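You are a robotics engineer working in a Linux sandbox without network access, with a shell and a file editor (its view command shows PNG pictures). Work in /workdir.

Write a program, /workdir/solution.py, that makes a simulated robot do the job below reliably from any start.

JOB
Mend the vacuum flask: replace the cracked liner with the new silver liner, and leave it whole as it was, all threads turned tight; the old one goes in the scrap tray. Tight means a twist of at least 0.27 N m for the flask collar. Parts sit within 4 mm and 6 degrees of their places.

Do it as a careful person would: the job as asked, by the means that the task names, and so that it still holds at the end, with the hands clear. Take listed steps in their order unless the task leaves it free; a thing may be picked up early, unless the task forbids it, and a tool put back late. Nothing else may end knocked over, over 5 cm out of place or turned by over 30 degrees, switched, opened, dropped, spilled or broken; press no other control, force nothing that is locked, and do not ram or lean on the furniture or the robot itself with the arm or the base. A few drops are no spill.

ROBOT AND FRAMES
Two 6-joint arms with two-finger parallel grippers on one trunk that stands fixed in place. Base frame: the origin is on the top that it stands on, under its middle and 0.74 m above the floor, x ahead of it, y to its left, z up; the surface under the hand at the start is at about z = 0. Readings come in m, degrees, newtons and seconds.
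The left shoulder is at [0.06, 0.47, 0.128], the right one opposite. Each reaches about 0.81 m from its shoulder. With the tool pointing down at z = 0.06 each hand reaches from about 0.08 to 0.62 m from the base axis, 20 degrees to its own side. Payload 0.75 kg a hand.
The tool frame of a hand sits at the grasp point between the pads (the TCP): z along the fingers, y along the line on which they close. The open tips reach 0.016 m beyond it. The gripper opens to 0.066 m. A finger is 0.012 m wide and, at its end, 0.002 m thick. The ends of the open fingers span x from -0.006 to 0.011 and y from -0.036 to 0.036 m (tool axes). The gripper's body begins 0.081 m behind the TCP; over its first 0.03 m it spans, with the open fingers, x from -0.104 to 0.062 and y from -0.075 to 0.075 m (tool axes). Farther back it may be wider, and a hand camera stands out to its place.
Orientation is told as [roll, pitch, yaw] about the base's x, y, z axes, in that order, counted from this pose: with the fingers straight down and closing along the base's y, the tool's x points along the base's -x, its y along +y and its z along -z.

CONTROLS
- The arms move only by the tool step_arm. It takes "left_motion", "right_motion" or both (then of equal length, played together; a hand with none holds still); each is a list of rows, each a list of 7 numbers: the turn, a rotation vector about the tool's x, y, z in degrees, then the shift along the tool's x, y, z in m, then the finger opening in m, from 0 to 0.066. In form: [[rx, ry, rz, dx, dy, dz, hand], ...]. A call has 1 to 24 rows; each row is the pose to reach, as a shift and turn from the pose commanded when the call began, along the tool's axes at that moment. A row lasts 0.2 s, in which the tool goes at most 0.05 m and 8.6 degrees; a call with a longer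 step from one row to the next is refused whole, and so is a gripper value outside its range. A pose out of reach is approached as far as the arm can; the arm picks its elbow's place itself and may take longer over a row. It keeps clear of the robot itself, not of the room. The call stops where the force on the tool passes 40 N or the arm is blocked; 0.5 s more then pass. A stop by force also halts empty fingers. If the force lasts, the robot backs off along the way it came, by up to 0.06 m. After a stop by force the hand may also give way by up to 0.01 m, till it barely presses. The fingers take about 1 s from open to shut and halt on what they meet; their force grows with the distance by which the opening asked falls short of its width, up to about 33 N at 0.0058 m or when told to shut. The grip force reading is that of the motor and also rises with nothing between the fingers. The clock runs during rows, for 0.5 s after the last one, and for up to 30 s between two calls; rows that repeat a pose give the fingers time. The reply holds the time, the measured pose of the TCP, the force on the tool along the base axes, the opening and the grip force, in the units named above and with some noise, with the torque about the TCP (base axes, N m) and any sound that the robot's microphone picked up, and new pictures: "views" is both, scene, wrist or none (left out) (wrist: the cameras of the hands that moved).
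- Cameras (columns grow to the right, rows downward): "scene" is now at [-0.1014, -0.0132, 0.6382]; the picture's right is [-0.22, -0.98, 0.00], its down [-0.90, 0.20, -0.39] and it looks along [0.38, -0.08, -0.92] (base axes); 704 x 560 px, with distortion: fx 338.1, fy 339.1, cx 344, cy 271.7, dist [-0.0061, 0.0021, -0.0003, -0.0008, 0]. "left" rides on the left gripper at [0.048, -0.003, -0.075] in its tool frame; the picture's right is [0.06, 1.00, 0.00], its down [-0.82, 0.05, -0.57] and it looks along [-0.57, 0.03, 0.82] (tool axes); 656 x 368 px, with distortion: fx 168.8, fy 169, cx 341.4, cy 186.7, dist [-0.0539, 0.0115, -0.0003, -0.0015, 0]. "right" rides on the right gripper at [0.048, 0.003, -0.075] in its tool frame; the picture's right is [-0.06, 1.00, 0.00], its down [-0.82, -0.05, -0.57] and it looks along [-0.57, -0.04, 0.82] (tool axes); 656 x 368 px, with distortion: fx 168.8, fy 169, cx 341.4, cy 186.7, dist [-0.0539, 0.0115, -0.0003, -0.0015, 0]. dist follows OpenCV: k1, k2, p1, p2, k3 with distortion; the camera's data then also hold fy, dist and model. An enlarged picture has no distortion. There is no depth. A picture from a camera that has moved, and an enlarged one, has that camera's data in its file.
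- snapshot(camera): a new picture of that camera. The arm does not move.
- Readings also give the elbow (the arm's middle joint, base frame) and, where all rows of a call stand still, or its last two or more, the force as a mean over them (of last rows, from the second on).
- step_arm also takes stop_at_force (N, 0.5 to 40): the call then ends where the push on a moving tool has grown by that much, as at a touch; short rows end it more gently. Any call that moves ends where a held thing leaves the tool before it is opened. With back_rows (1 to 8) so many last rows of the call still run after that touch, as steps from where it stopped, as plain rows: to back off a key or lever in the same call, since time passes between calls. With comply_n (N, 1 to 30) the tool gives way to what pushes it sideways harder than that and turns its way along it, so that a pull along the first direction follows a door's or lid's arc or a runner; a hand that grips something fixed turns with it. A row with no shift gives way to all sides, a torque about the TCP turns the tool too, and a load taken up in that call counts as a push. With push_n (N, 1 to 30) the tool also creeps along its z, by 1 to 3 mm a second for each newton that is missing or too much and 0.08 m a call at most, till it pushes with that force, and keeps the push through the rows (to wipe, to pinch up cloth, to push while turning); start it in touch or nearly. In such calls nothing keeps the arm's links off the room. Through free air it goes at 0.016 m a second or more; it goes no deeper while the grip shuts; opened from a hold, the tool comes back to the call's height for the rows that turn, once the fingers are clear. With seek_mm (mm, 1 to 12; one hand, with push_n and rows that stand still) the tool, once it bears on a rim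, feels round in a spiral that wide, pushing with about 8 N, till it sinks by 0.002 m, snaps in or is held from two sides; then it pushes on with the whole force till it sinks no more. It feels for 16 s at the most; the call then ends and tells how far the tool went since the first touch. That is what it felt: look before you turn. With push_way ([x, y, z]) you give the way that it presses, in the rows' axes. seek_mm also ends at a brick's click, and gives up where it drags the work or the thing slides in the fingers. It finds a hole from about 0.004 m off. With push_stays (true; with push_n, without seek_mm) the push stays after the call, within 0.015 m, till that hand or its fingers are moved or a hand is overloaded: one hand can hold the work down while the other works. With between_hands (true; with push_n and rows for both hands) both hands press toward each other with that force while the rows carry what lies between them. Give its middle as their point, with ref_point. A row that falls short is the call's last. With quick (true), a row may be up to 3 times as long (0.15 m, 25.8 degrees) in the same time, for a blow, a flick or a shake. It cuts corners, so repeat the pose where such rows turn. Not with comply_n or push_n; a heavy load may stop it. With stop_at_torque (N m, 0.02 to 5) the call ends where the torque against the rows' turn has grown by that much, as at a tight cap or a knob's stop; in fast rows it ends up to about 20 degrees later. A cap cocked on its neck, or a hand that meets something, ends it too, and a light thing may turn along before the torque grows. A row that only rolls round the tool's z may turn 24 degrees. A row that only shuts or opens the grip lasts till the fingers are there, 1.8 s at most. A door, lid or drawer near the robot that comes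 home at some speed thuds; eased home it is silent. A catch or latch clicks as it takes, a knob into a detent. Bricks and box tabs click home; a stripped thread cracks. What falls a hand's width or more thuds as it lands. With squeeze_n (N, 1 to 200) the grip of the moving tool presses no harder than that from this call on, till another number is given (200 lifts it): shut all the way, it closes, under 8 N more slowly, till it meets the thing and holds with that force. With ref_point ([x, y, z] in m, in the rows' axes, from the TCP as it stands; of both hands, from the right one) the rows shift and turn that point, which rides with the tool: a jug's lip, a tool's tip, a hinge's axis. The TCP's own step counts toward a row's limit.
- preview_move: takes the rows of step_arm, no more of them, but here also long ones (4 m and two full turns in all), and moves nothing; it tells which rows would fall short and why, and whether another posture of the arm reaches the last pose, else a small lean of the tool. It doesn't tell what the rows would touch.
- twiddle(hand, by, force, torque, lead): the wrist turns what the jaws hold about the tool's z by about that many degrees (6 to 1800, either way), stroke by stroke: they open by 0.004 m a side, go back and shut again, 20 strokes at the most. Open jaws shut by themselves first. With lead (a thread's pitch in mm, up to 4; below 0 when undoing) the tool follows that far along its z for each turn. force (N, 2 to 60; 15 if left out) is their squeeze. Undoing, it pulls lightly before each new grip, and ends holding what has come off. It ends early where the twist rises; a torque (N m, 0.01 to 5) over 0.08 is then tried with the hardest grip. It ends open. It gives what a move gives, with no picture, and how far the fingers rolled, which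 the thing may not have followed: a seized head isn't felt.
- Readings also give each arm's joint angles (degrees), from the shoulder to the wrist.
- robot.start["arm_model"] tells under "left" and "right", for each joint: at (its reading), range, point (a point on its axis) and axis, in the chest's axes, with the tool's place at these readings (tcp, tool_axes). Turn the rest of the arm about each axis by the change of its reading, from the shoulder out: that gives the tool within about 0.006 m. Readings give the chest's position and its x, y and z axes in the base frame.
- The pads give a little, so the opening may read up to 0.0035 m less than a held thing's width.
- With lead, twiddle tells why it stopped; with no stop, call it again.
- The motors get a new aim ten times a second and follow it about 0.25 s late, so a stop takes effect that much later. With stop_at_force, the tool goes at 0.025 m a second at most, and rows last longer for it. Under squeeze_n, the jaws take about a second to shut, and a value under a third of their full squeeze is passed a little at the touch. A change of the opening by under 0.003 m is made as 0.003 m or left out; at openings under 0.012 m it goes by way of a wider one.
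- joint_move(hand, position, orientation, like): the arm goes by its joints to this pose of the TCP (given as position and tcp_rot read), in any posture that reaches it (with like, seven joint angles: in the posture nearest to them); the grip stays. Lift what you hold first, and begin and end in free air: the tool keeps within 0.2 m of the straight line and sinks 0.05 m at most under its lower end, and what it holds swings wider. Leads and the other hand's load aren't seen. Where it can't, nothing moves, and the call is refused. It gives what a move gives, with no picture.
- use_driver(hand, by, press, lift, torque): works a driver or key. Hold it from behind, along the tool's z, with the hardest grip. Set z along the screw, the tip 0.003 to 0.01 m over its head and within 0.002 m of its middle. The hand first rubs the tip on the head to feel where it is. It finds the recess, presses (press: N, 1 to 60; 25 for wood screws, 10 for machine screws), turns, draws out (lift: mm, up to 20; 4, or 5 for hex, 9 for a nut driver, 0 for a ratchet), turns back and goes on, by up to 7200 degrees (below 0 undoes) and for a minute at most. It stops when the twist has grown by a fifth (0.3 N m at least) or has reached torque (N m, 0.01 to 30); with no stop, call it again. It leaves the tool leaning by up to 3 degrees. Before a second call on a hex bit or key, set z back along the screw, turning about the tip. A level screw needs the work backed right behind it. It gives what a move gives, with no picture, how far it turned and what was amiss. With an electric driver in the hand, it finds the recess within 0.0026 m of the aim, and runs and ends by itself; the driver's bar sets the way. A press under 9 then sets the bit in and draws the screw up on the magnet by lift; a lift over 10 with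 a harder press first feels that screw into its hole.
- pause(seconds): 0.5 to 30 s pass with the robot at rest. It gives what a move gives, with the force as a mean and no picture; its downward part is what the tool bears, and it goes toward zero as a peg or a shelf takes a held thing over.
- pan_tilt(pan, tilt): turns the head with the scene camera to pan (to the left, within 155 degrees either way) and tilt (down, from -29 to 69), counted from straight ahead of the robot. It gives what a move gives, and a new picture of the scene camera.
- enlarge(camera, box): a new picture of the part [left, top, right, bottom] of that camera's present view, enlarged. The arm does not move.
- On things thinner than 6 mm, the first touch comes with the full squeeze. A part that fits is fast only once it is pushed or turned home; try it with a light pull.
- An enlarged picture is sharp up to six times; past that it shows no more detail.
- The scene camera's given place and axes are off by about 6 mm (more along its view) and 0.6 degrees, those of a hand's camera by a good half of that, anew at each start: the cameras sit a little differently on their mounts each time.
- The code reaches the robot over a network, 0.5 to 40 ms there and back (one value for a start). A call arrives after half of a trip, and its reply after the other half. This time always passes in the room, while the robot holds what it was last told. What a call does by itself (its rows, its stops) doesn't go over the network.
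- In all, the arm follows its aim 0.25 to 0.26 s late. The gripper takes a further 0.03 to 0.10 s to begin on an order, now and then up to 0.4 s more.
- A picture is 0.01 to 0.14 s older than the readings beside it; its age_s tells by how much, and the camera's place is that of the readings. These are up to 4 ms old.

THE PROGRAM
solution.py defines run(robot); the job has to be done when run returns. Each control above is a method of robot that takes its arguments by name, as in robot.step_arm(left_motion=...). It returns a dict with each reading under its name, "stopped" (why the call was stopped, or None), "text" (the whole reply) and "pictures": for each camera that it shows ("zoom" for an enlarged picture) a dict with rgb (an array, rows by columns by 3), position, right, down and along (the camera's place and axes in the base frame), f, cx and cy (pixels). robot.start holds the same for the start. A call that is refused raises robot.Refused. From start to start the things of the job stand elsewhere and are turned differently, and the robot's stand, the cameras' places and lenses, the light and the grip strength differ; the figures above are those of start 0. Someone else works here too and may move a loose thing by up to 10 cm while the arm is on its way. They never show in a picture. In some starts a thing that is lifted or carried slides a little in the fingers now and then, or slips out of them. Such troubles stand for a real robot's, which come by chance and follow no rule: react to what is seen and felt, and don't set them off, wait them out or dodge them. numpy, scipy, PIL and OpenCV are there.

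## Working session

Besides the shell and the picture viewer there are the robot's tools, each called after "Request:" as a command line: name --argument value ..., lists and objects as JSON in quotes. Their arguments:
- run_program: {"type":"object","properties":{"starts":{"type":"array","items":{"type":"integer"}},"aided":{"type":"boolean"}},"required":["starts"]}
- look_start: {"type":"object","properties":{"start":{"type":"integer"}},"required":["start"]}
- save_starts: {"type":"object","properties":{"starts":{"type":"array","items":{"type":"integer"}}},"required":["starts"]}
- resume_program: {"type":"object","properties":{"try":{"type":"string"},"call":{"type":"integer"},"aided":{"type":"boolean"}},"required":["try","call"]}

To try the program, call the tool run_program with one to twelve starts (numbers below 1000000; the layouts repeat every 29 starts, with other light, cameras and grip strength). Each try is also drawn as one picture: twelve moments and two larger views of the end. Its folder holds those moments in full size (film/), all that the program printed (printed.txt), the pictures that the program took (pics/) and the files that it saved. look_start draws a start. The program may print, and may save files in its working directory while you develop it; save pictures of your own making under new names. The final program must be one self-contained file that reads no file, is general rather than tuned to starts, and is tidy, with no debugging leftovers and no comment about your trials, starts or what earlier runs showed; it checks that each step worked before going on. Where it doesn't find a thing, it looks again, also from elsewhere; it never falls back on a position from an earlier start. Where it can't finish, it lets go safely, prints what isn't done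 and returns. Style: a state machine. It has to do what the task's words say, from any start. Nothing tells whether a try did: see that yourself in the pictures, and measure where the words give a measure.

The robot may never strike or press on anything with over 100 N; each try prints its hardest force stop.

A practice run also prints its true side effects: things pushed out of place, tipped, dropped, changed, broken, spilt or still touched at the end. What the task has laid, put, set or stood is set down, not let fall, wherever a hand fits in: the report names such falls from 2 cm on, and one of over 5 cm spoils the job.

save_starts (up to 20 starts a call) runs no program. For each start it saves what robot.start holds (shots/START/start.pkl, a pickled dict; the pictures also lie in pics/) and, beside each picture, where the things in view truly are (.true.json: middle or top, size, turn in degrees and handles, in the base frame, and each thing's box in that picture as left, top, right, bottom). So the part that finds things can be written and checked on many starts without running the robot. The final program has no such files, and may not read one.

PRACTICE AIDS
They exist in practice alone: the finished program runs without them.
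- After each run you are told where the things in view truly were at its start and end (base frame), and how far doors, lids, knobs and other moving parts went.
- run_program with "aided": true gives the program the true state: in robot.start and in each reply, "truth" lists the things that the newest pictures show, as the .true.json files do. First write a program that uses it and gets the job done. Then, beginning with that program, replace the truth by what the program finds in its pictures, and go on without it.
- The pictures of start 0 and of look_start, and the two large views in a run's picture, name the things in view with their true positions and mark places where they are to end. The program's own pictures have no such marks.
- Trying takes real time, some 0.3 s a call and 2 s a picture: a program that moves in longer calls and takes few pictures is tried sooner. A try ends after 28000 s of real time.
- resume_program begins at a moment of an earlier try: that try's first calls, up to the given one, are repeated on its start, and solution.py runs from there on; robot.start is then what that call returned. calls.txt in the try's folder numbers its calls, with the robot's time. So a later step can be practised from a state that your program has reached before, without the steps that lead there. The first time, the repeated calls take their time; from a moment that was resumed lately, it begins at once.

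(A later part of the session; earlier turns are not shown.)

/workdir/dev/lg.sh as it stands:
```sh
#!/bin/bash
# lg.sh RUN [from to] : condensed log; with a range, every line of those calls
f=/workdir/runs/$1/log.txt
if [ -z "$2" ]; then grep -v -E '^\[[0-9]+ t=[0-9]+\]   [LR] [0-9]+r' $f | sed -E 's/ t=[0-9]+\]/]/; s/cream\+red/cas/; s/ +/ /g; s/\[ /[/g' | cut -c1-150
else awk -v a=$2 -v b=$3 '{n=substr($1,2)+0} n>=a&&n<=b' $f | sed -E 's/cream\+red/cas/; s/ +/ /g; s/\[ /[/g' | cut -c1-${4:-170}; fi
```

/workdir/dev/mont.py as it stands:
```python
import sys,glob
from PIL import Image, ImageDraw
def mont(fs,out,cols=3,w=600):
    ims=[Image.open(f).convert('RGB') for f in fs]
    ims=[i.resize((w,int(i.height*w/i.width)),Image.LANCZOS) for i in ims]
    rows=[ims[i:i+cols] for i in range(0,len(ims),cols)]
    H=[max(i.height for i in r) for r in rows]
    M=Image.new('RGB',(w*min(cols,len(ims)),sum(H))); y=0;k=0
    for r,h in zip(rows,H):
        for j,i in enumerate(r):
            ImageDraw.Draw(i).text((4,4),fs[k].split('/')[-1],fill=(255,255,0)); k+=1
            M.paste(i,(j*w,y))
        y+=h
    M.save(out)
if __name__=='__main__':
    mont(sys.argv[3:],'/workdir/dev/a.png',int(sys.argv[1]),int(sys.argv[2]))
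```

```bash
cd /workdir; dev/lg.sh 050_start8 349 412 150 | grep -v "feel short" | cut -c1-135 | sed -E 's/q=\[[^]]*\] //' | awk 'NR<=22 || NR>=40'
```

```text
[349 t=582] fit#51 None top=[339.3 -248.4 178.5] d=[-3.1 1.2 2.5] ax=[-0.7 0.1] sup=0.78 sc=0.76
[349 t=582] > find_part new liner True [342.4 -249.7 -0. ]
[349 t=582] == STEADY inside=[]
[350 t=591] L 20r p=[159.1 -31.6 121.5] F=[1.9, -1.4, 3.5] Mz=-0.13 gap=65.7/0 
[351 t=591] fit#52 cas top=[88.9 -136.7 135.1] d=[0.1 -1.2 0.2] ax=[-0.3 0.1] sup=0.76 sc=0.71
[351 t=591] handle 55 q=0.94
[352 t=593] L 4r p=[154.4 -44. 112.1] F=[-3.5, 7.4, 0.0] Mz=0.04 gap=65.7/0 
[353 t=594] L 4r p=[154.6 -45.6 114.8] F=[-3.3, 6.4, 0.6] Mz=0.03 gap=65.7/0 
[354 t=594] fit#53 cas top=[90.5 -134.4 135.8] d=[1.6 2.3 0.7] ax=[-0.1 0.3] sup=0.73 sc=0.65
[354 t=594] handle 56 q=0.94
[355 t=596] L 4r p=[155.4 -42.4 112.8] F=[3.6, -8.6, -1.8] Mz=-0.16 gap=65.7/0 
[356 t=598] L 4r p=[154.4 -42.2 115.7] F=[-0.3, -1.0, -4.5] Mz=-0.04 gap=65.7/0 
[357 t=600] L 9r p=[136.6 -70.1 86.2] F=[-2.0, 7.2, 0.9] Mz=-0.15 gap=65.7/0 
[358 t=601] L 4r p=[136. -72.4 86.5] F=[-2.3, 8.7, 1.6] Mz=-0.13 gap=65.7/0 
[359 t=603] L 5r p=[135.1 -69.7 84. ] F=[3.6, -9.3, -2.4] Mz=0.02 gap=65.7/0 
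[360 t=604] L 4r p=[134.8 -70.3 85.8] F=[-0.4, 0.0, -4.3] Mz=-0.02 gap=65.7/0 
[361 t=605] L 4r p=[135.2 -70.6 87. ] F=[-0.6, -0.6, -3.6] Mz=0.02 gap=65.7/0 
[362 t=607] L 1r p=[136. -71.1 88.3] F=[0.1, -2.8, 0.2] Mz=0.08 gap=10.9/29 {'squeeze_n': 200} 
[362 t=607] == PUT_ON inside=[]
[363 t=611] R 15r p=[88.9 -129.7 222.9] F=[1.4, 0.1, 2.9] Mz=-0.04 gap=66.0/0 
[364 t=611] fit#54 cas top=[88.7 -135. 131.5] d=[-1.8 -0.6 -4.3] ax=[-0.6 -0.5] sup=0.64 sc=0.69
[365 t=615] R 12r p=[344.6 -243.1 221.2] F=[0.8, 2.0, 3.5] Mz=-0.08 gap=66.0/0 
[381 t=638] R 4r p=[84.6 -131. 298.2] F=[0.1, 9.0, 3.9] Mz=0.0 gap=35.7/29 
[382 t=640] R 4r p=[84.6 -130.8 295.8] F=[0.8, 9.1, 3.3] Mz=0.04 gap=35.7/28 
[383 t=641] R 4r p=[83.9 -130.9 292.6] F=[0.0, 7.7, 3.0] Mz=-0.02 gap=35.7/29 
[384 t=642] R 4r p=[84.5 -130.9 290. ] F=[0.3, 7.9, 3.0] Mz=-0.04 gap=35.7/29 
[385 t=644] R 4r p=[83.9 -130.6 284.8] F=[1.3, 8.6, 3.5] Mz=0.0 gap=35.7/29 
[386 t=645] R 4r p=[84.5 -130.8 280.8] F=[-0.3, 7.2, 2.9] Mz=-0.02 gap=35.7/29 
[387 t=646] R 4r p=[84.4 -130.7 278.8] F=[-0.2, 7.4, 3.4] Mz=-0.06 gap=35.7/29 
[388 t=648] R 4r p=[84.4 -130.3 271.3] F=[-0.1, 7.7, 4.2] Mz=-0.01 gap=35.7/29 
[389 t=649] R 4r p=[84.3 -130.4 263. ] F=[1.0, 8.7, 3.1] Mz=0.02 gap=35.7/29 
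[390 t=650] R 4r p=[84.4 -130. 254.8] F=[-0.2, 8.0, 2.7] Mz=0.0 gap=35.7/29 
[391 t=652] R 4r p=[84.5 -130.2 247.5] F=[0.7, 8.4, 2.5] Mz=0.01 gap=35.7/29 
[392 t=653] R 4r p=[84.2 -130.6 240.6] F=[0.8, 6.7, 2.5] Mz=0.0 gap=35.7/30 
[393 t=655] R 5r p=[85.3 -130.3 231.1] F=[-0.9, 1.1, 4.8] Mz=0.01 gap=35.7/29 
[394 t=656] R 4r p=[85.1 -129.6 225.2] F=[-1.6, 0.2, 5.8] Mz=0.05 gap=35.7/29 
[395 t=657] R 4r p=[85.3 -129.8 215.4] F=[0.1, 0.4, 4.8] Mz=0.06 gap=35.7/28 
[396 t=658] R 4r p=[85.2 -129.7 207.9] F=[-0.7, 0.4, 4.6] Mz=0.04 gap=35.7/29 
[397 t=660] R 4r p=[85.1 -129.6 200.2] F=[-0.5, -0.8, 4.6] Mz=0.05 gap=35.7/29 
[398 t=661] R 4r p=[85.2 -129.3 191.3] F=[-0.2, -1.8, 3.4] Mz=0.02 gap=35.7/30 
[399 t=662] R 4r p=[85.4 -129.4 185.1] F=[0.1, 1.3, 2.6] Mz=0.03 gap=35.7/29 
[400 t=664] R 4r p=[85.5 -129.3 183.1] F=[0.2, -0.2, 3.8] Mz=0.03 gap=35.7/29 
[401 t=665] R 4r p=[85.5 -129.1 180.8] F=[-0.9, -0.4, 11.6] Mz=-0.05 gap=35.7/29 
[402 t=666] R 4r p=[85.2 -128.3 180.5] F=[-1.5, 2.4, 19.2] Mz=-0.02 gap=35.7/29 
[402 t=666] > lower short 6.0 target [90. -133.9 8.5]
[403 t=668] R 5r p=[85.3 -128.1 180.6] F=[-0.5, -1.8, 1.7] Mz=-0.03 gap=35.7/29 
[404 t=669] R 1r p=[85.6 -127.9 180.6] F=[-0.3, 0.3, 0.4] Mz=-0.05 gap=65.7/0 {'squeeze_n': 200} 
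[405 t=671] R 5r p=[86.5 -126.9 189.3] F=[-0.9, -0.3, -4.7] Mz=-0.02 gap=65.7/0 
[406 t=672] R 4r p=[86.4 -126.7 196.6] F=[0.2, -0.6, -4.7] Mz=0.0 gap=65.7/0 
[407 t=673] R 4r p=[86.3 -127. 205.3] F=[0.1, -1.0, -3.8] Mz=0.01 gap=65.7/0 
[408 t=675] R 4r p=[86.3 -127. 211.7] F=[0.2, -0.7, -5.0] Mz=-0.02 gap=65.7/0 
[409 t=676] R 4r p=[86.1 -126.9 220. ] F=[0.4, -0.6, -4.7] Mz=0.0 gap=65.7/0 
[409 t=676] == SURVEY inside=['new liner']
[410 t=680] R 16r p=[284.8 -417.6 342. ] F=[0.8, 0.6, -4.4] Mz=-0.02 gap=65.7/0 
[412 t=681] fit#59 tarnish top=[88.6 261.5 180.6] d=[-0.6 1.4 0.1] ax=[-0.7 -0.1] sup=0.75 sc=0.76
[412 t=681] > find_part cracked liner True [89.2 260.1 4.5]
[412 t=681] == PUT_ON inside=['new liner']
```

```bash
cd /workdir; dev/lg.sh 050_start3 | grep -v "feel short" | awk '{n=substr($1,2)+0} n>=395 && n<=620' | cut -c1-130 | head -50;  dev/lg.sh 050_start3 440 470 150 | grep -v "feel short" | cut -c1-135 | sed -E 's/q=\[[^]]*\] //'
```

```text
[411] > lower short 6.1 target [109.1 -143.8 7.4]
[430] fit#64 None top=[106.7 -140.8 325.2] d=[0. 0.8 0.2] ax=[-0.1 1.3] sup=0.88 sc=0.84
[430] > check_hold new liner touch@[2. 0.4 7.9] tilt [-1.3 0.6]
[453] > lower short 6.8 target [109.1 -143.8 7.4]
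[472] fit#65 None top=[107.4 -142.2 327.3] d=[0.2 -0.2 -0.1] ax=[-0.3 1.3] sup=0.86 sc=0.81
[472] > check_hold new liner touch@[2.5 0.2 8. ] tilt [-2.3 0.5]
[497] > lower short 6.5 target [109.1 -143.8 7.4]
[514] !! TROUBLE the new liner does not go in
[514] == RECOVER inside=[]
[519] fit#66 None top=[-40.5 -180.8 196.3] d=[-0.1 -0. -0.1] ax=[-0.1 -0. ] sup=0.96 sc=0.78
[519] > check_hold new liner touch@[2.5 0.3 8.1] tilt [-2.3 0.5]
[522] > lower short -1.2 target [-40. -180. 0.]
[534] == SURVEY inside=[]
[537] fit#67 tarnish top=[171.9 270.7 188.4] d=[-4.2 -1. 8.3] ax=[-0.2 0. ] sup=0.87 sc=0.80
[537] > find_part cracked liner True [176.1 271.7 4.1]
[538] fit#68 None top=[-45.5 -182.2 184.1] d=[-6. -2.5 9.4] ax=[-0.1 0.1] sup=0.81 sc=0.81
[538] > find_part new liner True [-39.5 -179.8 -1.2]
[538] == PUT_ON inside=[]
[540] fit#69 cas top=[104.5 -145.4 132.4] d=[-3.7 -2.4 1.9] ax=[0.3 0.6] sup=0.57 sc=0.64
[542] fit#70 None top=[-41.3 -180.7 174.9] d=[-1.8 -0.9 0.1] ax=[-0.7 -0.4] sup=0.89 sc=0.69
[545] fit#71 None top=[-41.3 -180.9 175.1] d=[-0.3 -0.4 0.2] ax=[-0.7 -0.3] sup=0.92 sc=0.72
[554] fit#72 None top=[-42.4 -181. 189.4] d=[-1.1 -0.2 -0.2] ax=[-1.2 -0.2] sup=0.95 sc=0.70
[554] > check_hold new liner touch@[1.2 0.5 7.1] tilt [-0.2 1.2]
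[556] fit#73 None top=[105.4 -142.9 326.7] d=[-0.1 0.2 -0.1] ax=[0.5 1. ] sup=0.90 sc=0.80
[556] > check_hold new liner touch@[1. 0.7 7.2] tilt [-0.2 1. ]
[580] > lower short 4.5 target [103.8 -146.7 9.4]
[587] == SURVEY inside=['new liner']
[590] fit#74 tarnish top=[171.8 270.7 188.4] d=[-4.3 -1. 8.3] ax=[-0.2 0. ] sup=0.86 sc=0.80
[590] > find_part cracked liner True [176.1 271.7 4.1]
[590] == PUT_ON inside=['new liner']
[592] fit#75 cas top=[104.9 -145.5 133.3] d=[0.4 -0. 0.9] ax=[-0.1 -0.6] sup=0.52 sc=0.64
[593] fit#76 None top=[101.3 -149.7 189.8] d=[-3.5 -3.6 3.5] ax=[-2.2 -3.1] sup=0.88 sc=0.67
[595] fit#77 orange top=[461. -378.1 12.6] d=[0.3 1.1 -0.9] ax=[-0.8 0.2] sup=0.87 sc=0.87
[597] fit#78 orange top=[460.9 -378.2 12.9] d=[-0.1 -0. 0.3] ax=[-0.4 0.1] sup=0.77 sc=0.85
[617] fit#79 orange top=[463.2 -375.4 29.4] d=[0.7 2.6 0.2] ax=[-0.6 0.2] sup=0.83 sc=0.81
[617] > check_hold seal touch@[2.7 21.8 8.4] tilt [0.3 0.4]
[440 t=730] R 4r p=[101. -137.9 259.4] F=[1.4, 8.3, 2.9] Mz=0.02 gap=34.9/29 
[441 t=731] R 4r p=[101.1 -138.4 252.1] F=[1.5, 7.9, 2.4] Mz=0.0 gap=34.9/29 
[442 t=733] R 4r p=[100.8 -138.5 244.9] F=[1.2, 7.2, 1.2] Mz=-0.03 gap=34.9/29 
[443 t=734] R 5r p=[100.8 -138.2 237.4] F=[-2.1, -3.0, 4.2] Mz=0.06 gap=34.9/29 
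[444 t=736] R 4r p=[100.8 -138.5 230.5] F=[-0.2, -0.7, 4.8] Mz=0.07 gap=34.9/29 
[445 t=737] R 4r p=[101.2 -138.9 222.6] F=[-1.1, -1.1, 4.5] Mz=0.05 gap=34.9/29 
[446 t=738] R 4r p=[101.4 -139.1 214.2] F=[-2.4, -1.8, 4.5] Mz=0.03 gap=34.9/29 
[447 t=740] R 4r p=[101.2 -138.8 206.9] F=[-0.8, -1.6, 5.0] Mz=0.04 gap=34.9/29 
[448 t=741] R 4r p=[101.5 -138.5 199.8] F=[-1.6, -0.9, 4.8] Mz=0.06 gap=34.9/29 
[449 t=742] R 4r p=[101.6 -138.4 190.8] F=[-0.3, 0.5, 2.9] Mz=0.04 gap=34.9/29 
[450 t=744] R 4r p=[101.7 -138.6 183.3] F=[-0.2, 0.6, 2.6] Mz=0.03 gap=34.9/29 
[451 t=745] R 4r p=[102. -138.4 181.3] F=[-0.7, -0.8, 5.6] Mz=0.04 gap=34.9/29 
[452 t=746] R 4r p=[101.9 -138.2 180.1] F=[0.2, 2.6, 15.9] Mz=0.05 gap=34.9/29 
[453 t=748] R 4r p=[102. -137.7 179.8] F=[-1.1, 1.5, 20.0] Mz=0.01 gap=34.9/29 
[453 t=748] > lower short 6.8 target [109.1 -143.8 7.4]
[454 t=749] R 6r p=[102. -137.9 187.2] F=[-0.5, -1.7, -7.1] Mz=0.02 gap=34.9/29 
[455 t=751] R 4r p=[101.1 -138.1 195.7] F=[0.2, 0.3, -7.2] Mz=0.0 gap=34.9/29 
[456 t=752] R 4r p=[101. -137.8 201.9] F=[-1.1, -0.6, -6.8] Mz=0.0 gap=34.9/29 
[457 t=753] R 4r p=[101.3 -138.1 210.2] F=[-1.6, -0.1, -6.6] Mz=0.0 gap=34.9/29 
[458 t=755] R 4r p=[101.4 -138.1 217. ] F=[-0.3, -1.6, -6.8] Mz=-0.01 gap=34.9/30 
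[459 t=756] R 4r p=[101.9 -137.8 224.9] F=[-1.7, -8.9, -7.1] Mz=0.02 gap=34.9/29 
[460 t=758] R 5r p=[101.6 -137.8 232.9] F=[-0.1, -0.7, -6.1] Mz=-0.03 gap=34.9/29 
[461 t=759] R 4r p=[101.4 -137.8 241.2] F=[-0.6, -0.4, -6.8] Mz=0.0 gap=34.9/29 
[462 t=760] R 5r p=[101.7 -137. 248.1] F=[-0.2, -9.3, -5.8] Mz=0.03 gap=34.9/29 
[463 t=762] R 4r p=[101.3 -136.5 255.7] F=[-0.9, -6.3, -6.2] Mz=-0.02 gap=34.9/30 
[464 t=763] R 5r p=[101.4 -137.2 263.5] F=[-0.5, 0.6, -4.9] Mz=-0.04 gap=34.9/29 
[465 t=765] R 5r p=[101.4 -136.9 269.5] F=[-1.6, -8.3, -6.9] Mz=0.01 gap=34.9/29 
[466 t=766] R 4r p=[101.8 -137. 277.7] F=[-1.0, -7.0, -7.1] Mz=0.02 gap=34.9/29 
[467 t=768] R 4r p=[101.6 -137.1 285.8] F=[-0.8, -7.6, -7.0] Mz=0.02 gap=34.9/29 
[468 t=769] R 4r p=[101.9 -136.4 292.9] F=[-1.4, -6.9, -6.9] Mz=0.02 gap=34.9/29 
[469 t=770] R 4r p=[101.6 -136.3 301. ] F=[-0.7, -6.7, -6.4] Mz=-0.03 gap=34.9/29 
[470 t=772] R 4r p=[101.6 -136.3 307.2] F=[-1.9, -6.4, -8.1] Mz=0.0 gap=34.9/29 
```

```bash
cd /workdir; dev/lg.sh 050_start8 | grep -v "feel short" | awk '{n=substr($1,2)+0} n>=412 && n<=500' | cut -c1-130; python3 dev/mont.py 2 760 runs/050_start8/fit054.jpg runs/050_start8/fit060.jpg runs/050_start8/fit061.jpg runs/050_start3/fit075.jpg runs/050_start3/fit076.jpg runs/050_start8/fit053.jpg
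```

```text
[412] fit#59 tarnish top=[88.6 261.5 180.6] d=[-0.6 1.4 0.1] ax=[-0.7 -0.1] sup=0.75 sc=0.76
[412] > find_part cracked liner True [89.2 260.1 4.5]
[412] == PUT_ON inside=['new liner']
[414] fit#60 cas top=[87.1 -138.7 137.4] d=[-1.6 -3.7 6. ] ax=[-2.8 -3.3] sup=0.65 sc=0.48
[415] fit#61 None top=[81.5 -142.7 190.8] d=[-3. -0.9 0.6] ax=[-3.4 -3.5] sup=0.80 sc=0.74
[417] fit#62 orange top=[481.6 -461.2 12.4] d=[1.1 -0.2 2. ] ax=[-0.7 0.1] sup=0.85 sc=0.82
[419] fit#63 orange top=[481.3 -461.4 12.6] d=[-0.2 -0.3 0.2] ax=[-0.3 -0.1] sup=0.77 sc=0.82
[436] fit#64 orange top=[483.3 -461.6 28.7] d=[1.5 -0.1 0.5] ax=[-0.6 -0.3] sup=0.78 sc=0.75
[436] > check_hold seal touch@[2.4 22.1 8.8] tilt [0.1 -0.3]
[439] fit#65 orange top=[80.1 -146. 223.5] d=[-0.3 -0. -0.3] ax=[-2.5 -4.1] sup=0.87 sc=0.72
[439] > check_hold seal touch@[2.5 21.8 9.1] tilt [-0.3 -0.2]
[446] > lower short -0.9 target [82. -142.2 183.9]
[447] fit#66 orange top=[81.4 -142. 195.6] d=[-0.3 0.4 0.7] ax=[-5.4 0.4] sup=0.84 sc=0.77
[447] > check_hold seal touch@[3.2 21.8 8.5] tilt [4.3 -0.6]
[453] == FASTEN inside=['new liner', 'seal']
[454] fit#67 orange top=[80.9 -142.5 169.1] d=[-4.7 -2. 0.7] ax=[-3.3 -3.8] sup=0.75 sc=0.70
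[454] fit#68 orange top=[80.8 -142.5 169.4] d=[-3.9 -1. -15.9] ax=[-4. -4.2] sup=0.75 sc=0.64
[454] fit#69 orange top=[80.8 -142.5 169.6] d=[-3.1 0. -32.6] ax=[-4. -4.2] sup=0.75 sc=0.50
[456] == SURVEY inside=['new liner', 'seal']
[459] fit#70 tarnish top=[88.6 261.5 180.6] d=[-0.6 1.4 0.1] ax=[-0.7 -0.1] sup=0.76 sc=0.76
[459] > find_part cracked liner True [89.2 260.1 4.5]
[459] == PUT_ON inside=['new liner', 'seal']
[461] fit#71 cas top=[92.1 -129.8 135.2] d=[5. 8.8 -2.2] ax=[-2.3 -3.7] sup=0.51 sc=0.52
[463] fit#72 cream top=[340.9 -518.9 67.5] d=[-0. 0.9 1.7] ax=[-0. -0.4] sup=0.70 sc=0.77
[465] fit#73 cream top=[340.6 -519. 67.6] d=[-0.3 -0.1 0.1] ax=[-0.1 -0.3] sup=0.71 sc=0.76
[474] fit#74 cream top=[340.5 -517.6 79.9] d=[0.1 0.5 -1.9] ax=[0.3 -0.3] sup=0.73 sc=0.74
[474] > check_hold collar touch@[2.4 -0. 9.5] tilt [-0.1 -0.2]
[477] fit#75 cream top=[85.3 -141. 273.9] d=[-0.1 0.3 0.3] ax=[-2.4 -3.5] sup=0.78 sc=0.62
[477] > check_hold collar touch@[2.1 -0. 9.2] tilt [0.1 0.1]
[494] > lower short -0.1 target [92.2 -129.6 131.3]
[500] == FASTEN inside=['new liner', 'seal', 'collar']
```

View /workdir/dev/a.png

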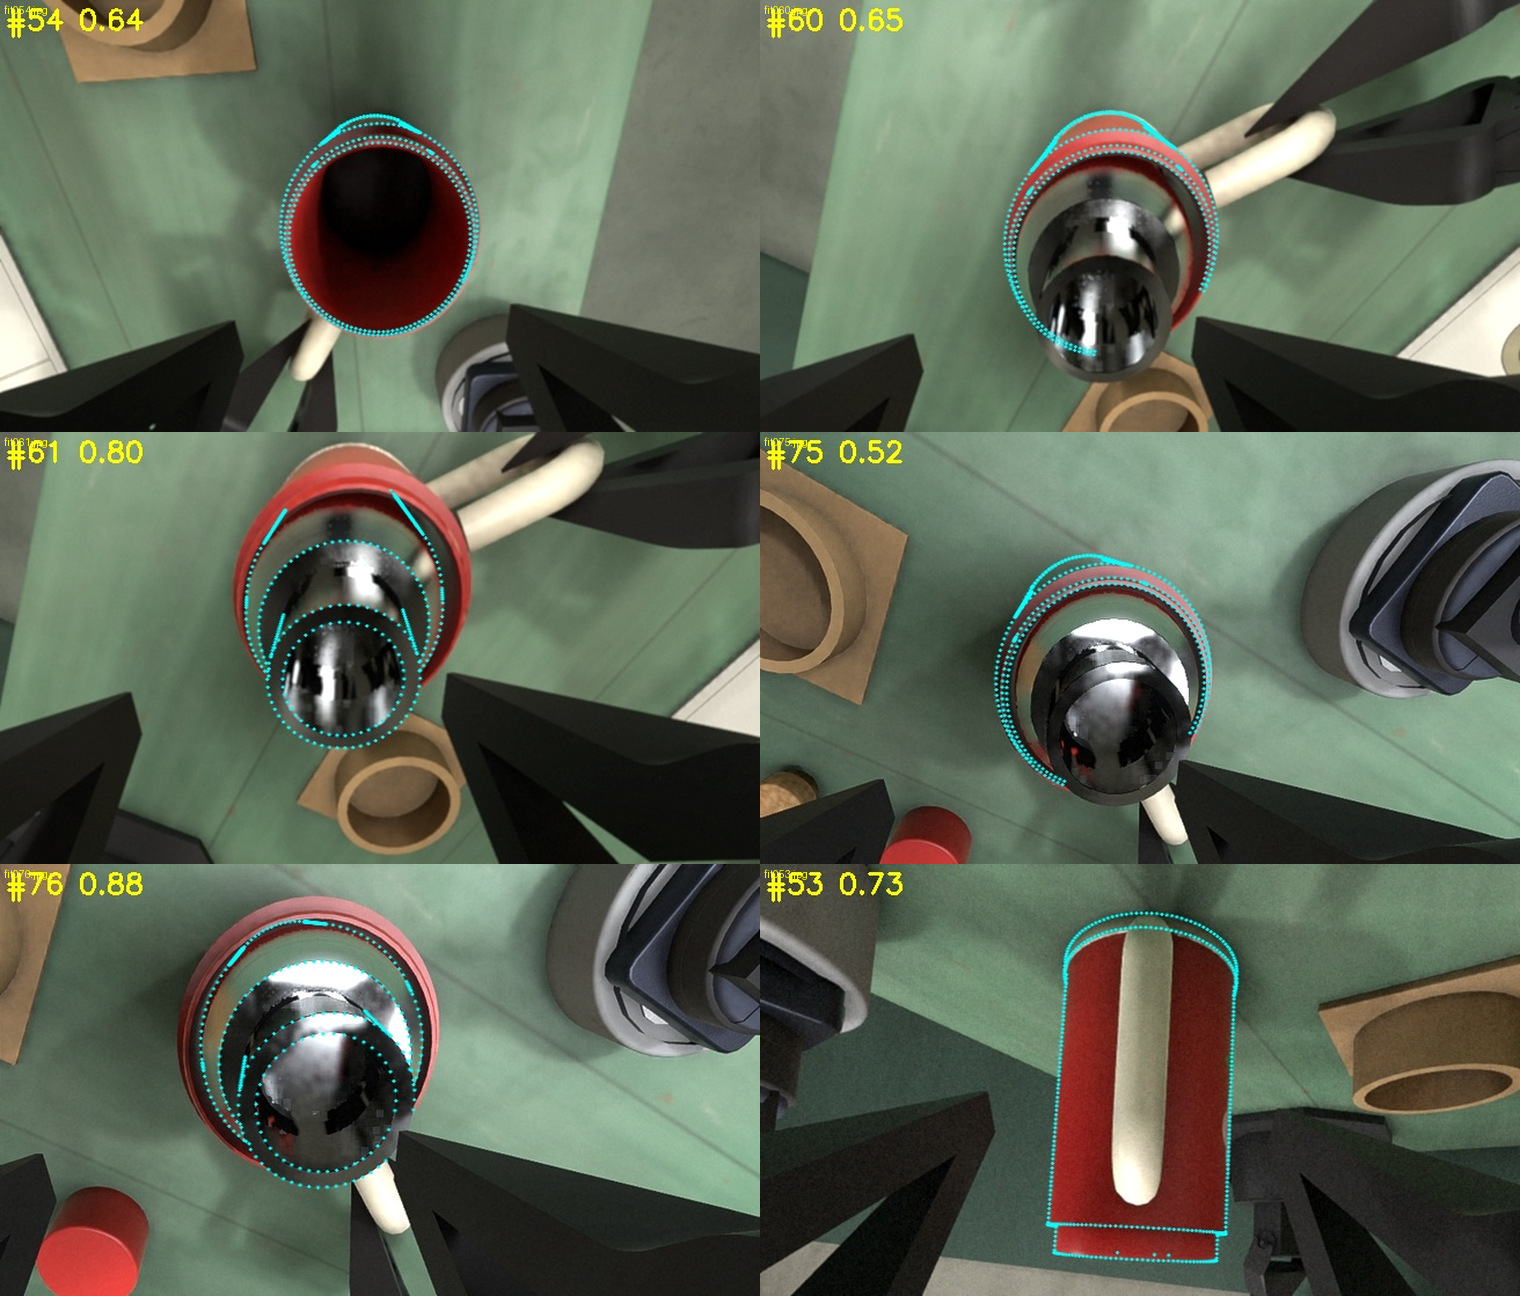

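```bash
cd /workdir; for s in 8 9 3 5 4; do echo S$s; grep -E " L 1r .*gap=(1[01]|9)\." runs/050_start$s/log.txt | sed -E 's/q=\[[^]]*\] //; s/ +/ /g' | cut -c1-90 | head -12; done; cat src/40_linkage.py | sed -n 1,60p
```

```text
S8
[112 t=191] L 1r p=[132.9 -77.3 91.4] F=[-0.1, -1.0, 0.4] Mz=0.09 gap=10.2/29 {'squeeze_n'
[141 t=237] L 1r p=[132.3 -77.1 93.6] F=[0.3, 0.0, -1.0] Mz=-0.18 gap=9.9/29 {'squeeze_n':
[213 t=377] L 1r p=[132.8 -77.4 95.3] F=[-0.3, -2.1, -0.6] Mz=0.04 gap=9.9/30 {'squeeze_n'
[250 t=438] L 1r p=[133.3 -76.9 95.6] F=[-1.5, 2.7, 0.0] Mz=0.1 gap=9.9/29 {'squeeze_n': 2
[362 t=607] L 1r p=[136. -71.1 88.3] F=[0.1, -2.8, 0.2] Mz=0.08 gap=10.9/29 {'squeeze_n': 
[456 t=752] L 1r p=[137.1 -72.4 99.9] F=[0.4, -0.7, 0.1] Mz=-0.12 gap=9.6/29 {'squeeze_n':
[1402 t=2710] L 1r p=[132.4 -67.3 94.9] F=[0.1, 1.9, 1.6] Mz=-0.03 gap=10.2/28 {'squeeze_n
[1523 t=2890] L 1r p=[130.7 -67.7 96.3] F=[-0.7, 0.3, -0.2] Mz=-0.01 gap=9.9/29 {'squeeze_
S9
[74 t=137] L 1r p=[203.1 -54. 96.5] F=[-3.5, 4.4, 0.3] Mz=0.17 gap=9.8/33 {'squeeze_n': 20
[110 t=190] L 1r p=[203.6 -55.2 96.5] F=[1.6, 1.4, 2.2] Mz=-0.09 gap=9.8/33 {'squeeze_n': 
[142 t=241] L 1r p=[203.3 -55.1 96.4] F=[-0.2, 2.4, 1.1] Mz=0.02 gap=9.8/33 {'squeeze_n': 
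[212 t=380] L 1r p=[202.6 -55.3 95.8] F=[1.1, -2.0, 2.3] Mz=0.0 gap=10.0/33 {'squeeze_n': 
[252 t=444] L 1r p=[202.6 -54.8 95.9] F=[-0.5, 1.3, 1.4] Mz=0.03 gap=10.0/33 {'squeeze_n':
[354 t=600] L 1r p=[199.9 -50.3 97.2] F=[4.0, -7.1, -0.3] Mz=-0.13 gap=10.4/32 {'squeeze_n
[1045 t=1823] L 1r p=[192.6 -42.9 94.8] F=[0.8, -0.3, 3.1] Mz=0.04 gap=10.1/33 {'squeeze_n
[1088 t=1887] L 1r p=[193.7 -43.6 95.4] F=[-2.1, 1.0, -0.5] Mz=0.19 gap=9.8/33 {'squeeze_n
[1200 t=2055] L 1r p=[194.5 -43.5 94.8] F=[1.8, -2.4, 0.5] Mz=0.01 gap=9.8/33 {'squeeze_n'
S3
[103 t=189] L 1r p=[141.3 -83.8 81. ] F=[-2.0, 7.9, 1.4] Mz=0.0 gap=10.1/29 {'squeeze_n': 
[137 t=240] L 1r p=[140.9 -84.9 79.6] F=[0.6, -1.6, 2.5] Mz=-0.08 gap=10.1/29 {'squeeze_n'
[168 t=287] L 1r p=[140.9 -84.7 79.6] F=[-0.6, 1.4, 1.3] Mz=0.1 gap=10.1/28 {'squeeze_n': 
[230 t=407] L 1r p=[141.2 -85. 78.9] F=[-0.8, 0.9, 0.6] Mz=0.16 gap=10.1/29 {'squeeze_n': 
[267 t=471] L 1r p=[141.2 -84.5 78.6] F=[2.6, -2.5, 1.6] Mz=-0.21 gap=10.1/30 {'squeeze_n'
[369 t=627] L 1r p=[142.5 -82.9 80.8] F=[2.9, -5.8, 0.2] Mz=-0.1 gap=10.5/29 {'squeeze_n':
[637 t=1020] L 1r p=[141.5 -82.8 90.7] F=[-1.1, -1.2, 0.0] Mz=0.1 gap=9.2/29 {'squeeze_n':
[739 t=1212] L 1r p=[141.1 -84.3 94.2] F=[-1.0, -0.3, 1.3] Mz=0.01 gap=9.0/29 {'squeeze_n'
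[849 t=1373] L 1r p=[141.8 -83.7 94.1] F=[-0.5, 2.5, 0.1] Mz=0.02 gap=9.0/29 {'squeeze_n':
S5
[73 t=138] L 1r p=[211.6 -38.8 78.3] F=[-4.0, 8.5, 0.7] Mz=0.04 gap=10.7/33 {'squeeze_n': 
[109 t=192] L 1r p=[212.3 -42. 79. ] F=[-0.6, 1.4, 3.5] Mz=0.06 gap=10.3/33 {'squeeze_n': 
[141 t=241] L 1r p=[212.3 -42. 78.9] F=[1.7, -3.1, 3.0] Mz=-0.13 gap=10.5/33 {'squeeze_n':
[208 t=379] L 1r p=[211.5 -41.1 77.6] F=[-0.2, 1.0, 3.0] Mz=-0.08 gap=10.5/32 {'squeeze_n'
[248 t=445] L 1r p=[212.1 -40.3 76.4] F=[-1.2, 3.2, 0.3] Mz=0.01 gap=11.0/33 {'squeeze_n':
[360 t=617] L 1r p=[212.8 -42.3 79.5] F=[-1.9, 4.2, 0.7] Mz=-0.1 gap=10.5/33 {'squeeze_n':
[451 t=756] L 1r p=[213.1 -44.1 79.1] F=[0.4, 1.1, 2.7] Mz=-0.14 gap=10.5/33 {'squeeze_n':
[582 t=1009] L 1r p=[223.2 -42.7 78.1] F=[-6.2, 7.8, 1.7] Mz=0.16 gap=11.0/34 {'squeeze_n'
[630 t=1077] L 1r p=[224.8 -44. 77.1] F=[-0.5, 0.7, 0.2] Mz=0.08 gap=10.0/33 {'squeeze_n':
[810 t=1352] L 1r p=[224.6 -44.1 77.3] F=[-0.7, 0.5, -0.1] Mz=0.01 gap=10.0/33 {'squeeze_n
S4
[75 t=137] L 1r p=[202.1 -80.5 86.4] F=[-1.2, 3.0, 3.4] Mz=-0.12 gap=9.9/33 {'squeeze_n': 
[108 t=186] L 1r p=[201.3 -81.1 85.4] F=[-1.7, 3.9, 1.6] Mz=-0.05 gap=10.1/33 {'squeeze_n'
[141 t=239] L 1r p=[201.7 -82.2 84.7] F=[-1.0, 1.5, 1.2] Mz=0.03 gap=10.1/33 {'squeeze_n':
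[208 t=375] L 1r p=[201.2 -82. 84.3] F=[-0.6, -0.8, 0.6] Mz=0.15 gap=10.1/33 {'squeeze_n':
[247 t=436] L 1r p=[200.7 -81.2 84. ] F=[-2.4, 3.2, -0.1] Mz=0.17 gap=10.1/33 {'squeeze_n'
[355 t=602] L 1r p=[201. -79.5 86.4] F=[0.2, 1.9, 3.9] Mz=0.05 gap=10.4/33 {'squeeze_n': 2
[552 t=933] L 1r p=[201.6 -78.7 84.3] F=[0.5, 1.2, 0.3] Mz=-0.07 gap=10.4/33 {'squeeze_n':
[663 t=1097] L 1r p=[199.8 -79.1 84. ] F=[-1.8, 2.8, -0.3] Mz=0.11 gap=10.1/33 {'squeeze_n


# --------------------------------------------------------------------------------------
# The arms' linkage and what it can run into
# --------------------------------------------------------------------------------------

SHOULDER = np.array([0.06, 0.47, 0.128])
UPPER_ARM, FOREARM, HAND = 0.306, 0.300, 0.200
ELBOW_SET = 11.22
TIP = 0.016

# A posture is (waist, lift, bend, roll, pitch, spin); these limits lie a little inside the real ones.
LOWEST = np.array([-170.0, -88.0, 16.0, -170.0, -100.0, -170.0])
HIGHEST = np.array([170.0, 78.0, 162.0, 170.0, 122.0, 170.0])
EASY = np.array([0.0, 0.0, 90.0, 0.0, 45.0, 0.0])


class Linkage:
    """Forward and inverse kinematics of an arm whose joints truly stand at their readings plus offsets."""

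    def __init__(self, side):
        self.mirror = -1.0 if side == "left" else 1.0
        self.shoulder = SHOULDER * [1, -self.mirror, 1]
        self.offsets = np.zeros(6)

    def posture_of(self, readings):
        m = self.mirror
        return np.delete(readings, 2) * [m, 1, 1, m, 1, m] + [0, ELBOW_SET, -ELBOW_SET, 0, 0, 0]

    def chain(self, postures):
        """Elbow, wrist, grasp point and tool axes of one posture or of many."""
        waist, lift, bend, roll, pitch, spin = np.moveaxis(postures + self.offsets, -1, 0)
        forearm = about(2, waist) @ about(1, lift + bend)
        elbow = self.shoulder + UPPER_ARM * (about(2, waist) @ about(1, lift))[..., 2]
        wrist = elbow + FOREARM * forearm[..., 2]
        axes = forearm @ about(2, roll) @ about(1, pitch) @ about(2, spin)
        return elbow, wrist, wrist + HAND * axes[..., 2], axes

    def solve(self, position, axes, near=EASY, slack=0.0):
        """The postures nearest to near that give these tool poses; NaN where there is none."""
        way = position - HAND * axes[..., 2] - self.shoulder
        cosine = np.clip((np.sum(way ** 2, -1) - UPPER_ARM ** 2 - FOREARM ** 2) / (2 * UPPER_ARM * FOREARM), -1, 1)
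        waist, bend = bearing(way), np.degrees(np.arccos(cosine))
        lift = np.degrees(np.arctan2(np.hypot(way[..., 0], way[..., 1]), way[..., 2])
                          - np.arctan2(FOREARM * np.sqrt(1 - cosine ** 2), UPPER_ARM + FOREARM * cosine))
        wrist = about(1, -lift - bend) @ about(2, -waist) @ axes
        found = []
        for sign in (1, -1):
            pitch = sign * np.degrees(np.arccos(np.clip(wrist[..., 2, 2], -1, 1)))
            roll = np.where(np.abs(pitch) > 0.5, bearing(sign * wrist[..., 2]), near[..., 3] + self.offsets[3])
            spin = bearing((about(1, -pitch) @ about(2, -roll) @ wrist)[..., 0])
            found.append(np.stack([waist, lift, bend, roll, pitch, spin], -1) - self.offsets)
        found = wrap(np.array(found))
        allowed = np.all((found >= LOWEST - slack) & (found <= HIGHEST + slack), -1, keepdims=True)
        apart = np.where(allowed, np.linalg.norm((found - near) * [1, 1, 1, 1, 1, 0.5], axis=-1, keepdims=True), np.inf)
        return np.where(allowed.any(0), np.where(apart[1] < apart[0], found[1], found[0]), np.nan)

    def balls(self, postures, gap=OPEN, load=None):
        """Centres and radii of balls that fill the arm and what it holds (given in tool axes)."""
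        postures = np.atleast_2d(postures)
```

```bash
cd /workdir; cat dev/t10.py; cat src/20_vision.py | sed -n '/^class Shape/,$p'
```

```text
exec(open('/workdir/dev/vt.py').read())
import pickle
def loadfit(path):
    d=pickle.load(open(path,'rb'))
    v=View.__new__(View); st=dict(d['view'])
    rgb=cv2.imdecode(st.pop('jpg'),1).astype(np.float32); hid=cv2.imdecode(st.pop('mask'),0).astype(np.float32)
    v.__dict__.update(st); v.rgb=rgb; v.hidden=hid; v._made={}
    return v,Shape(*d['pieces']),Pose(*d['guess']),d['a'],dict(d['k'],blockers=[(Shape(*s),Pose(*p)) for s,p in d['blockers']])
if __name__=='__main__':
    v,shape,guess,a,k=loadfit('runs/035_start9/fit035.pkl')
    y=unit(v.axes[0]*[1,1,0]); x=np.cross(y,UP)
    for sy in (1,.97,.95,.93):
        for sx in (1,1.02,1.04):
            S=np.eye(3)+(1/sy-1)*np.outer(y,y)+(1/sx-1)*np.outer(x,x)
            w=copy(v); w.origin=guess.foot+S@(v.origin-guess.foot); w.axes=v.axes@np.linalg.inv(S)
            f=fit_shape(w,shape,guess,*a,**k)
            print(sy,sx,np.round((f.pose.foot-guess.foot)*1000,1),np.round(np.degrees(f.pose.axis[:2]),1),round(f.support,2),round(f.score,2))
class Shape:
    """A solid of revolution.

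    Each piece is (colour, section), the section being a polygon of (radius, height) corners
    that runs anticlockwise.  A corner with a third number is an edge seen in pictures; the
    number is its weight where both of its faces show.  The sides of walls follow from the view.
    """
    CELL = 0.0004

    def __init__(self, *pieces):
        self.pieces = pieces
        self.corners = np.array([c[:2] for _, section in pieces for c in section])
        self.radius, self.top = self.corners.max(0)
        self.bottom = self.corners[:, 1].min()
        grid = np.zeros((int((self.top - self.bottom) / self.CELL) + 5, int(self.radius / self.CELL) + 5), np.uint8)
        for _, section in pieces:
            polygon = (np.array([c[:2] for c in section]) - [0, self.bottom]) / self.CELL + [0, 2]
            cv2.fillPoly(grid, [np.round(polygon * 16).astype(np.int32)], 1, shift=4)
        self.solid = cv2.erode(grid, np.ones((3, 3), np.uint8)) > 0

    def raised(self, height):
        return Shape(*[(colour, [(c[0], c[1] + height, *c[2:]) for c in section]) for colour, section in self.pieces])

    def underhang(self, axis):
        """How far the solid reaches below its foot when its axis points this way."""
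        return float(np.max(self.corners @ [norm(axis[:2]), -axis[2]]))

    def hides(self, points, eye):
        """Whether the solid lies between the points and the eye (all in its own frame)."""
        way = unit(eye - points)
        steps = np.concatenate([np.arange(0.001, 0.02, 0.0007), np.arange(0.02, 0.3, 0.0015)])
        trail = points[:, None] + way[:, None] * steps[:, None]
        col = np.round(np.hypot(trail[..., 0], trail[..., 1]) / self.CELL).astype(int)
        row = np.round((trail[..., 2] - self.bottom) / self.CELL).astype(int) + 2
        rows, cols = self.solid.shape
        return self.solid[np.clip(row, 0, rows - 1), np.minimum(col, cols - 1)].any(1)

    def outline(self, eye, spacing):
        """Visible edge points with their tangents, outward ways, weights and colours."""
        found = []
        for colour, section in self.pieces:
            for i, corner in enumerate(section):
                before, here, after = (np.array(section[(i + k) % len(section)][:2]) for k in (-1, 0, 1))
                if len(corner) > 2:
                    found.append((*self._rim(before, here, after, eye, spacing, corner[2]), colour))
                if after[1] - here[1] > 0.002 and min(here[0], after[0]) > 0:
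                    found.append((*self._sides(here, after, eye, spacing), colour))
        points, tangents, outward, weights = (np.concatenate([f[k] for f in found]) for k in range(4))
        colours = np.concatenate([[f[4]] * len(f[0]) for f in found])
        weights *= np.linalg.norm(np.cross(tangents, unit(eye - points)), axis=-1)
        keep = weights > 0
        keep[keep] = ~self.hides(points[keep] + outward[keep] * 0.0004, eye)
        return points[keep], tangents[keep], outward[keep], weights[keep], colours[keep]

    @staticmethod
    def _rim(before, here, after, eye, spacing, crease):
        a = np.linspace(0, 2 * np.pi, max(16, int(2 * np.pi * here[0] / spacing)), endpoint=False)
        radial = np.stack([np.cos(a), np.sin(a), 0 * a], -1)
        points = radial * here[0] + UP * here[1]
        normals = [radial * d[1] - UP * d[0] for d in (unit(here - before), unit(after - here))]
        facing = [np.sum(n * (eye - points), -1) > 0 for n in normals]
        weights = np.where(facing[0] & facing[1], crease, 1.0) * (facing[0] | facing[1])
        return points, np.cross(UP, radial), unit(normals[0] + normals[1]), weights

    @staticmethod
    def _sides(low, high, eye, spacing):
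        slope = unit(high - low)
        cosine = (low[0] + (eye[2] - low[1]) * slope[0] / slope[1]) / max(np.hypot(eye[0], eye[1]), 1e-6)
        count = max(1, int(norm(high - low) / spacing)) if abs(cosine) < 0.98 else 0
        a = np.arctan2(eye[1], eye[0]) + np.repeat([-1, 1], count) * np.arccos(np.clip(cosine, -1, 1))
        radial = np.stack([np.cos(a), np.sin(a), 0 * a], -1)
        along = low + (high - low) * (np.tile(np.arange(count), 2)[:, None] + 0.5) / max(count, 1)
        return (radial * along[:, :1] + UP * along[:, 1:], radial * slope[0] + UP * slope[1],
                radial * slope[1] - UP * slope[0], np.ones(len(a)))


def envelope(shape, pose, margin):
    """Points round a shape, margin away from it."""
    ring = heading(np.arange(0, 360, 45)) @ swing(UP, pose.axis).T * (shape.radius + margin)
    return np.concatenate([ring + pose.at(shape.bottom - margin / 2), ring + pose.at(shape.top + margin / 2)])


Outline = namedtuple("Outline", "points pixels normals weights colours")
Fit = namedtuple("Fit", "pose support score")
SEEN = 0.5
BLURS = (14.0, 10.0, 7.0, 5.0, 3.5, 2.4, 1.6)


def outline_in(view, shape, pose, blockers=(), spacing=0.002, whole=False):
    """A shape's outline in a view, less what other shapes hide and, unless whole, what is out of sight."""
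    frame = swing(UP, pose.axis)
    points, tangents, outward, weights, colours = shape.outline((view.origin - pose.foot) @ frame, spacing)
    points, tangents, outward = points @ frame.T + pose.foot, tangents @ frame.T, outward @ frame.T
    pixels = view.project(points)
    along = unit(view.project(points + tangents * 1e-4) - pixels)
    normals = along[:, ::-1] * [1, -1]
    normals *= np.where(np.sum(normals * (view.project(points + outward * 1e-4) - pixels), -1) < 0, -1, 1)[:, None]
    keep = (whole | view.shows(pixels, 4)) & (view.depth(points) > 0.02)
    for other, place in blockers:
        frame = swing(UP, place.axis)
        keep &= ~other.hides((points - outward * 0.001 - place.foot) @ frame, (view.origin - place.foot) @ frame)
    return Outline(points[keep], pixels[keep], normals[keep], weights[keep], colours[keep])


def edge_strength(view, inner, outer, colours):
    """How much a step from the inner to the outer colour looks like a part's edge."""
    step = np.log(inner + 10.0) - np.log(outer + 10.0)
    grey = step.mean(-1)
    contrast = np.sqrt(grey ** 2 + 2.0 * np.sum((step - grey[..., None]) ** 2, -1))
    strength = contrast / (contrast + 0.2)
    for colour in set(colours):
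        rows = colours == colour
        strength[rows] *= view.likeness(inner[rows], colour)
    return strength


def agreement(view, line, pixels, sigma):
    """How well an outline, moved to these pixels (one set or many), lies on edges of its own colour."""
    nx, ny = line.normals.T
    along = np.sum(sample(view.edge_map(sigma), pixels) * np.stack([nx * nx - ny * ny, 2 * nx * ny], -1), -1)
    along = np.clip(along, -0.3, 1.0) * view.shows(pixels)
    for colour in set(line.colours) - {None}:
        rows = line.colours == colour
        along[..., rows] *= sample(view.colour_map(colour), pixels[..., rows, :] - line.normals[rows] * (sigma + 2))
    return along @ line.weights / line.weights.sum()


def outline_slopes(view, line, pivot, frame):
    """Pixels that each outline point moves outward per metre along the frame's axes and per radian about its x, y."""
    moves = [np.broadcast_to(d, line.points.shape) for d in frame.T]
    moves += [np.cross(d, line.points - pivot) for d in frame.T[:2]]
    return np.stack([np.sum((view.project(line.points + m * 1e-4) - line.pixels) * line.normals, -1) / 1e-4
                     for m in moves], -1)


def moved(pose, pivot, frame, change):
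    rotation = turn(np.degrees(frame[:, :2] @ change[3:]))
    return Pose(pivot + rotation @ (pose.foot - pivot) + frame @ change[:3], rotation @ pose.axis)


def peaks_of(scores, count):
    """Flat indices of the highest local maxima of an array."""
    tops = np.flatnonzero(scores == ndimage.maximum_filter(scores, 3, mode="nearest"))
    return tops[np.argsort(-scores.flat[tops])[:count]]


def likely_poses(view, shape, guess, reach, rise, blockers):
    """The best matches among shifts of the guess, and the blur in pixels at which they were judged."""
    line = outline_in(view, shape, guess, blockers, spacing=shape.radius / 7)
    if len(line.points) < 8:
        return [], 0
    middle = line.points.mean(0)
    depth = view.depth(middle)
    sigma = min(BLURS, key=lambda blur: abs(np.log(blur * depth / view.f[0] / max(reach / 20, 0.0008))))
    step = 1.3 * sigma * depth / view.f[0]
    sideways, deep = (np.arange(-np.round(span / size), np.round(span / size) + 1) * size
                      for span, size in ((reach, step), (rise, 0.7 * step * depth / shape.radius)))
    shifts = np.stack(np.meshgrid(sideways, sideways, deep), -1)
    shifts = shifts @ swing(UP, unit(view.origin - middle)).T
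    scores = np.array([agreement(view, line, view.project(line.points + row[..., None, :]), sigma) for row in shifts])
    return [Pose(guess.foot + shifts.reshape(-1, 3)[i], guess.axis) for i in peaks_of(scores, 10)], sigma


def home_in(view, shape, pose, guess, leeway, sigma, blockers):
    """Improve a pose by random trials against ever sharper edges; gives it with its score."""
    frame, dice, score = swing(UP, guess.axis), np.random.default_rng(0), 0.0
    for blur in [b for b in BLURS if b <= sigma * 1.5]:
        line = outline_in(view, shape, pose, blockers, spacing=shape.radius / 10)
        if len(line.points) < 12:
            return 0.0, pose
        pivot = line.points.mean(0)
        slopes = outline_slopes(view, line, pivot, frame) / blur
        root = np.linalg.cholesky(np.linalg.inv(slopes.T @ slopes / len(slopes) + np.diag(4 / leeway ** 2)))
        strayed, change = straying(pose, guess, pivot, frame), np.zeros(5)
        for size in (1.0, 0.7, 0.4):
            trials = change + size * np.vstack([np.zeros(5), dice.normal(size=(90, 5))]) @ root.T
            points = (line.points + (trials[:, :3] @ frame.T)[:, None]
                      + np.cross((trials[:, 3:] @ frame.T[:2])[:, None], line.points - pivot))
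            scores = (agreement(view, line, view.project(points), blur)
                      - 0.01 * np.sum(((strayed + trials) / leeway) ** 2, -1))
            change, score = trials[np.argmax(scores)], scores.max()
        pose = moved(pose, pivot, frame, change)
    return score, pose


def straying(pose, guess, pivot, frame):
    height = np.dot(pivot - pose.foot, pose.axis)
    return np.concatenate([(pose.at(height) - guess.at(height)) @ frame, np.cross(guess.axis, pose.axis) @ frame[:, :2]])


def find_edges(view, line, span, blur):
    """For each outline point, the offset along its normal to the best edge, and its strength."""
    offsets = np.arange(-np.ceil(span) - 1, np.ceil(span) + 1.25, 0.5)
    along = line.normals[:, ::-1] * [1, -1]

    def strip(shift):
        pixels = line.pixels[:, None] + line.normals[:, None] * (offsets + shift)[:, None]
        return sum(view.sample(pixels + along[:, None] * s * blur, blur * 0.7) for s in (-1.5, 0, 1.5)) / 3

    slope = np.linalg.norm(strip(-0.75) - strip(0.75), axis=-1)
    peaks = (slope[:, 1:-1] >= slope[:, :-2]) & (slope[:, 1:-1] > slope[:, 2:])
    strength = edge_strength(view, strip(-2.2 * blur), strip(2.2 * blur), line.colours)[:, 1:-1]
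    strength *= peaks * slope[:, 1:-1] / np.maximum(ndimage.maximum_filter1d(slope, int(8 * blur) | 1)[:, 1:-1], 1e-6)
    best = np.argmax(strength * np.exp(-0.5 * (offsets[1:-1] / span) ** 2), 1)
    rows = np.arange(len(best))
    left, mid, right = (slope[rows, best + k] for k in range(3))
    nudge = np.clip(0.5 * (left - right) / np.minimum(left - 2 * mid + right, -1e-6), -0.5, 0.5)
    return offsets[best + 1] + 0.5 * nudge, strength[rows, best]


def fit_shape(view, shape, guess, reach=0.01, lean=3.0, rise=0.01, blockers=()):
    """Fit a shape's pose to a picture.

    The guess may be off by reach sideways, by about lean degrees in tilt and by about rise
    along its axis.  support tells which share of the outline found an edge.
    """
    leeway = np.array([reach, reach, rise, np.radians(lean), np.radians(lean)])
    starts, sigma = likely_poses(view, shape, guess, np.hypot(reach, rise), 1.5 * rise, blockers)
    frame = swing(UP, guess.axis)

    def best_of(poses, blur):
        return max((home_in(view, shape, start, guess, leeway, blur, blockers) for start in poses),
                   key=lambda found: found[0], default=(0.0, guess))

    score, pose = best_of(starts, sigma)
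    tilts = [np.radians(lean) * heading(a)[:2] for a in range(0, 360, 60)] + [np.zeros(2)]
    score, pose = best_of([moved(pose, pose.at(shape.top), frame, np.r_[0, 0, 0, t]) for t in tilts], min(sigma, 3.5))
    for window in (0.0015, 0.001, 0.0007, 0.0007):
        line = outline_in(view, shape, pose, blockers, spacing=min(0.002, shape.radius / 14))
        if score <= 0 or len(line.points) < 12:
            return Fit(guess, 0.0, 0.0)
        pivot = line.points.mean(0)
        scale = view.f[0] / view.depth(pivot)
        span = max(window * scale, 1.5)
        offsets, strength = find_edges(view, line, span, max(1.0, 0.00022 * scale))
        slopes = outline_slopes(view, line, pivot, frame)
        prior, change = np.diag(1 / leeway ** 2), np.zeros(5)
        for limit in (1.5, 1.0, 0.7, 0.5):
            near = np.maximum(1 - ((offsets - slopes @ change) / max(limit * span, 1.5)) ** 2, 0) ** 2
            weights = line.weights * strength * near / max(0.0006 * scale, 1.0) ** 2
            change = np.linalg.solve(slopes.T @ (slopes * weights[:, None]) + prior,
                                     slopes.T @ (weights * offsets) - prior @ straying(pose, guess, pivot, frame))
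        pose = moved(pose, pivot, frame, change)
    return Fit(pose, float(np.sum(line.weights * (strength > 0.25) * (near > 0.2)) / line.weights.sum()), float(score))
```

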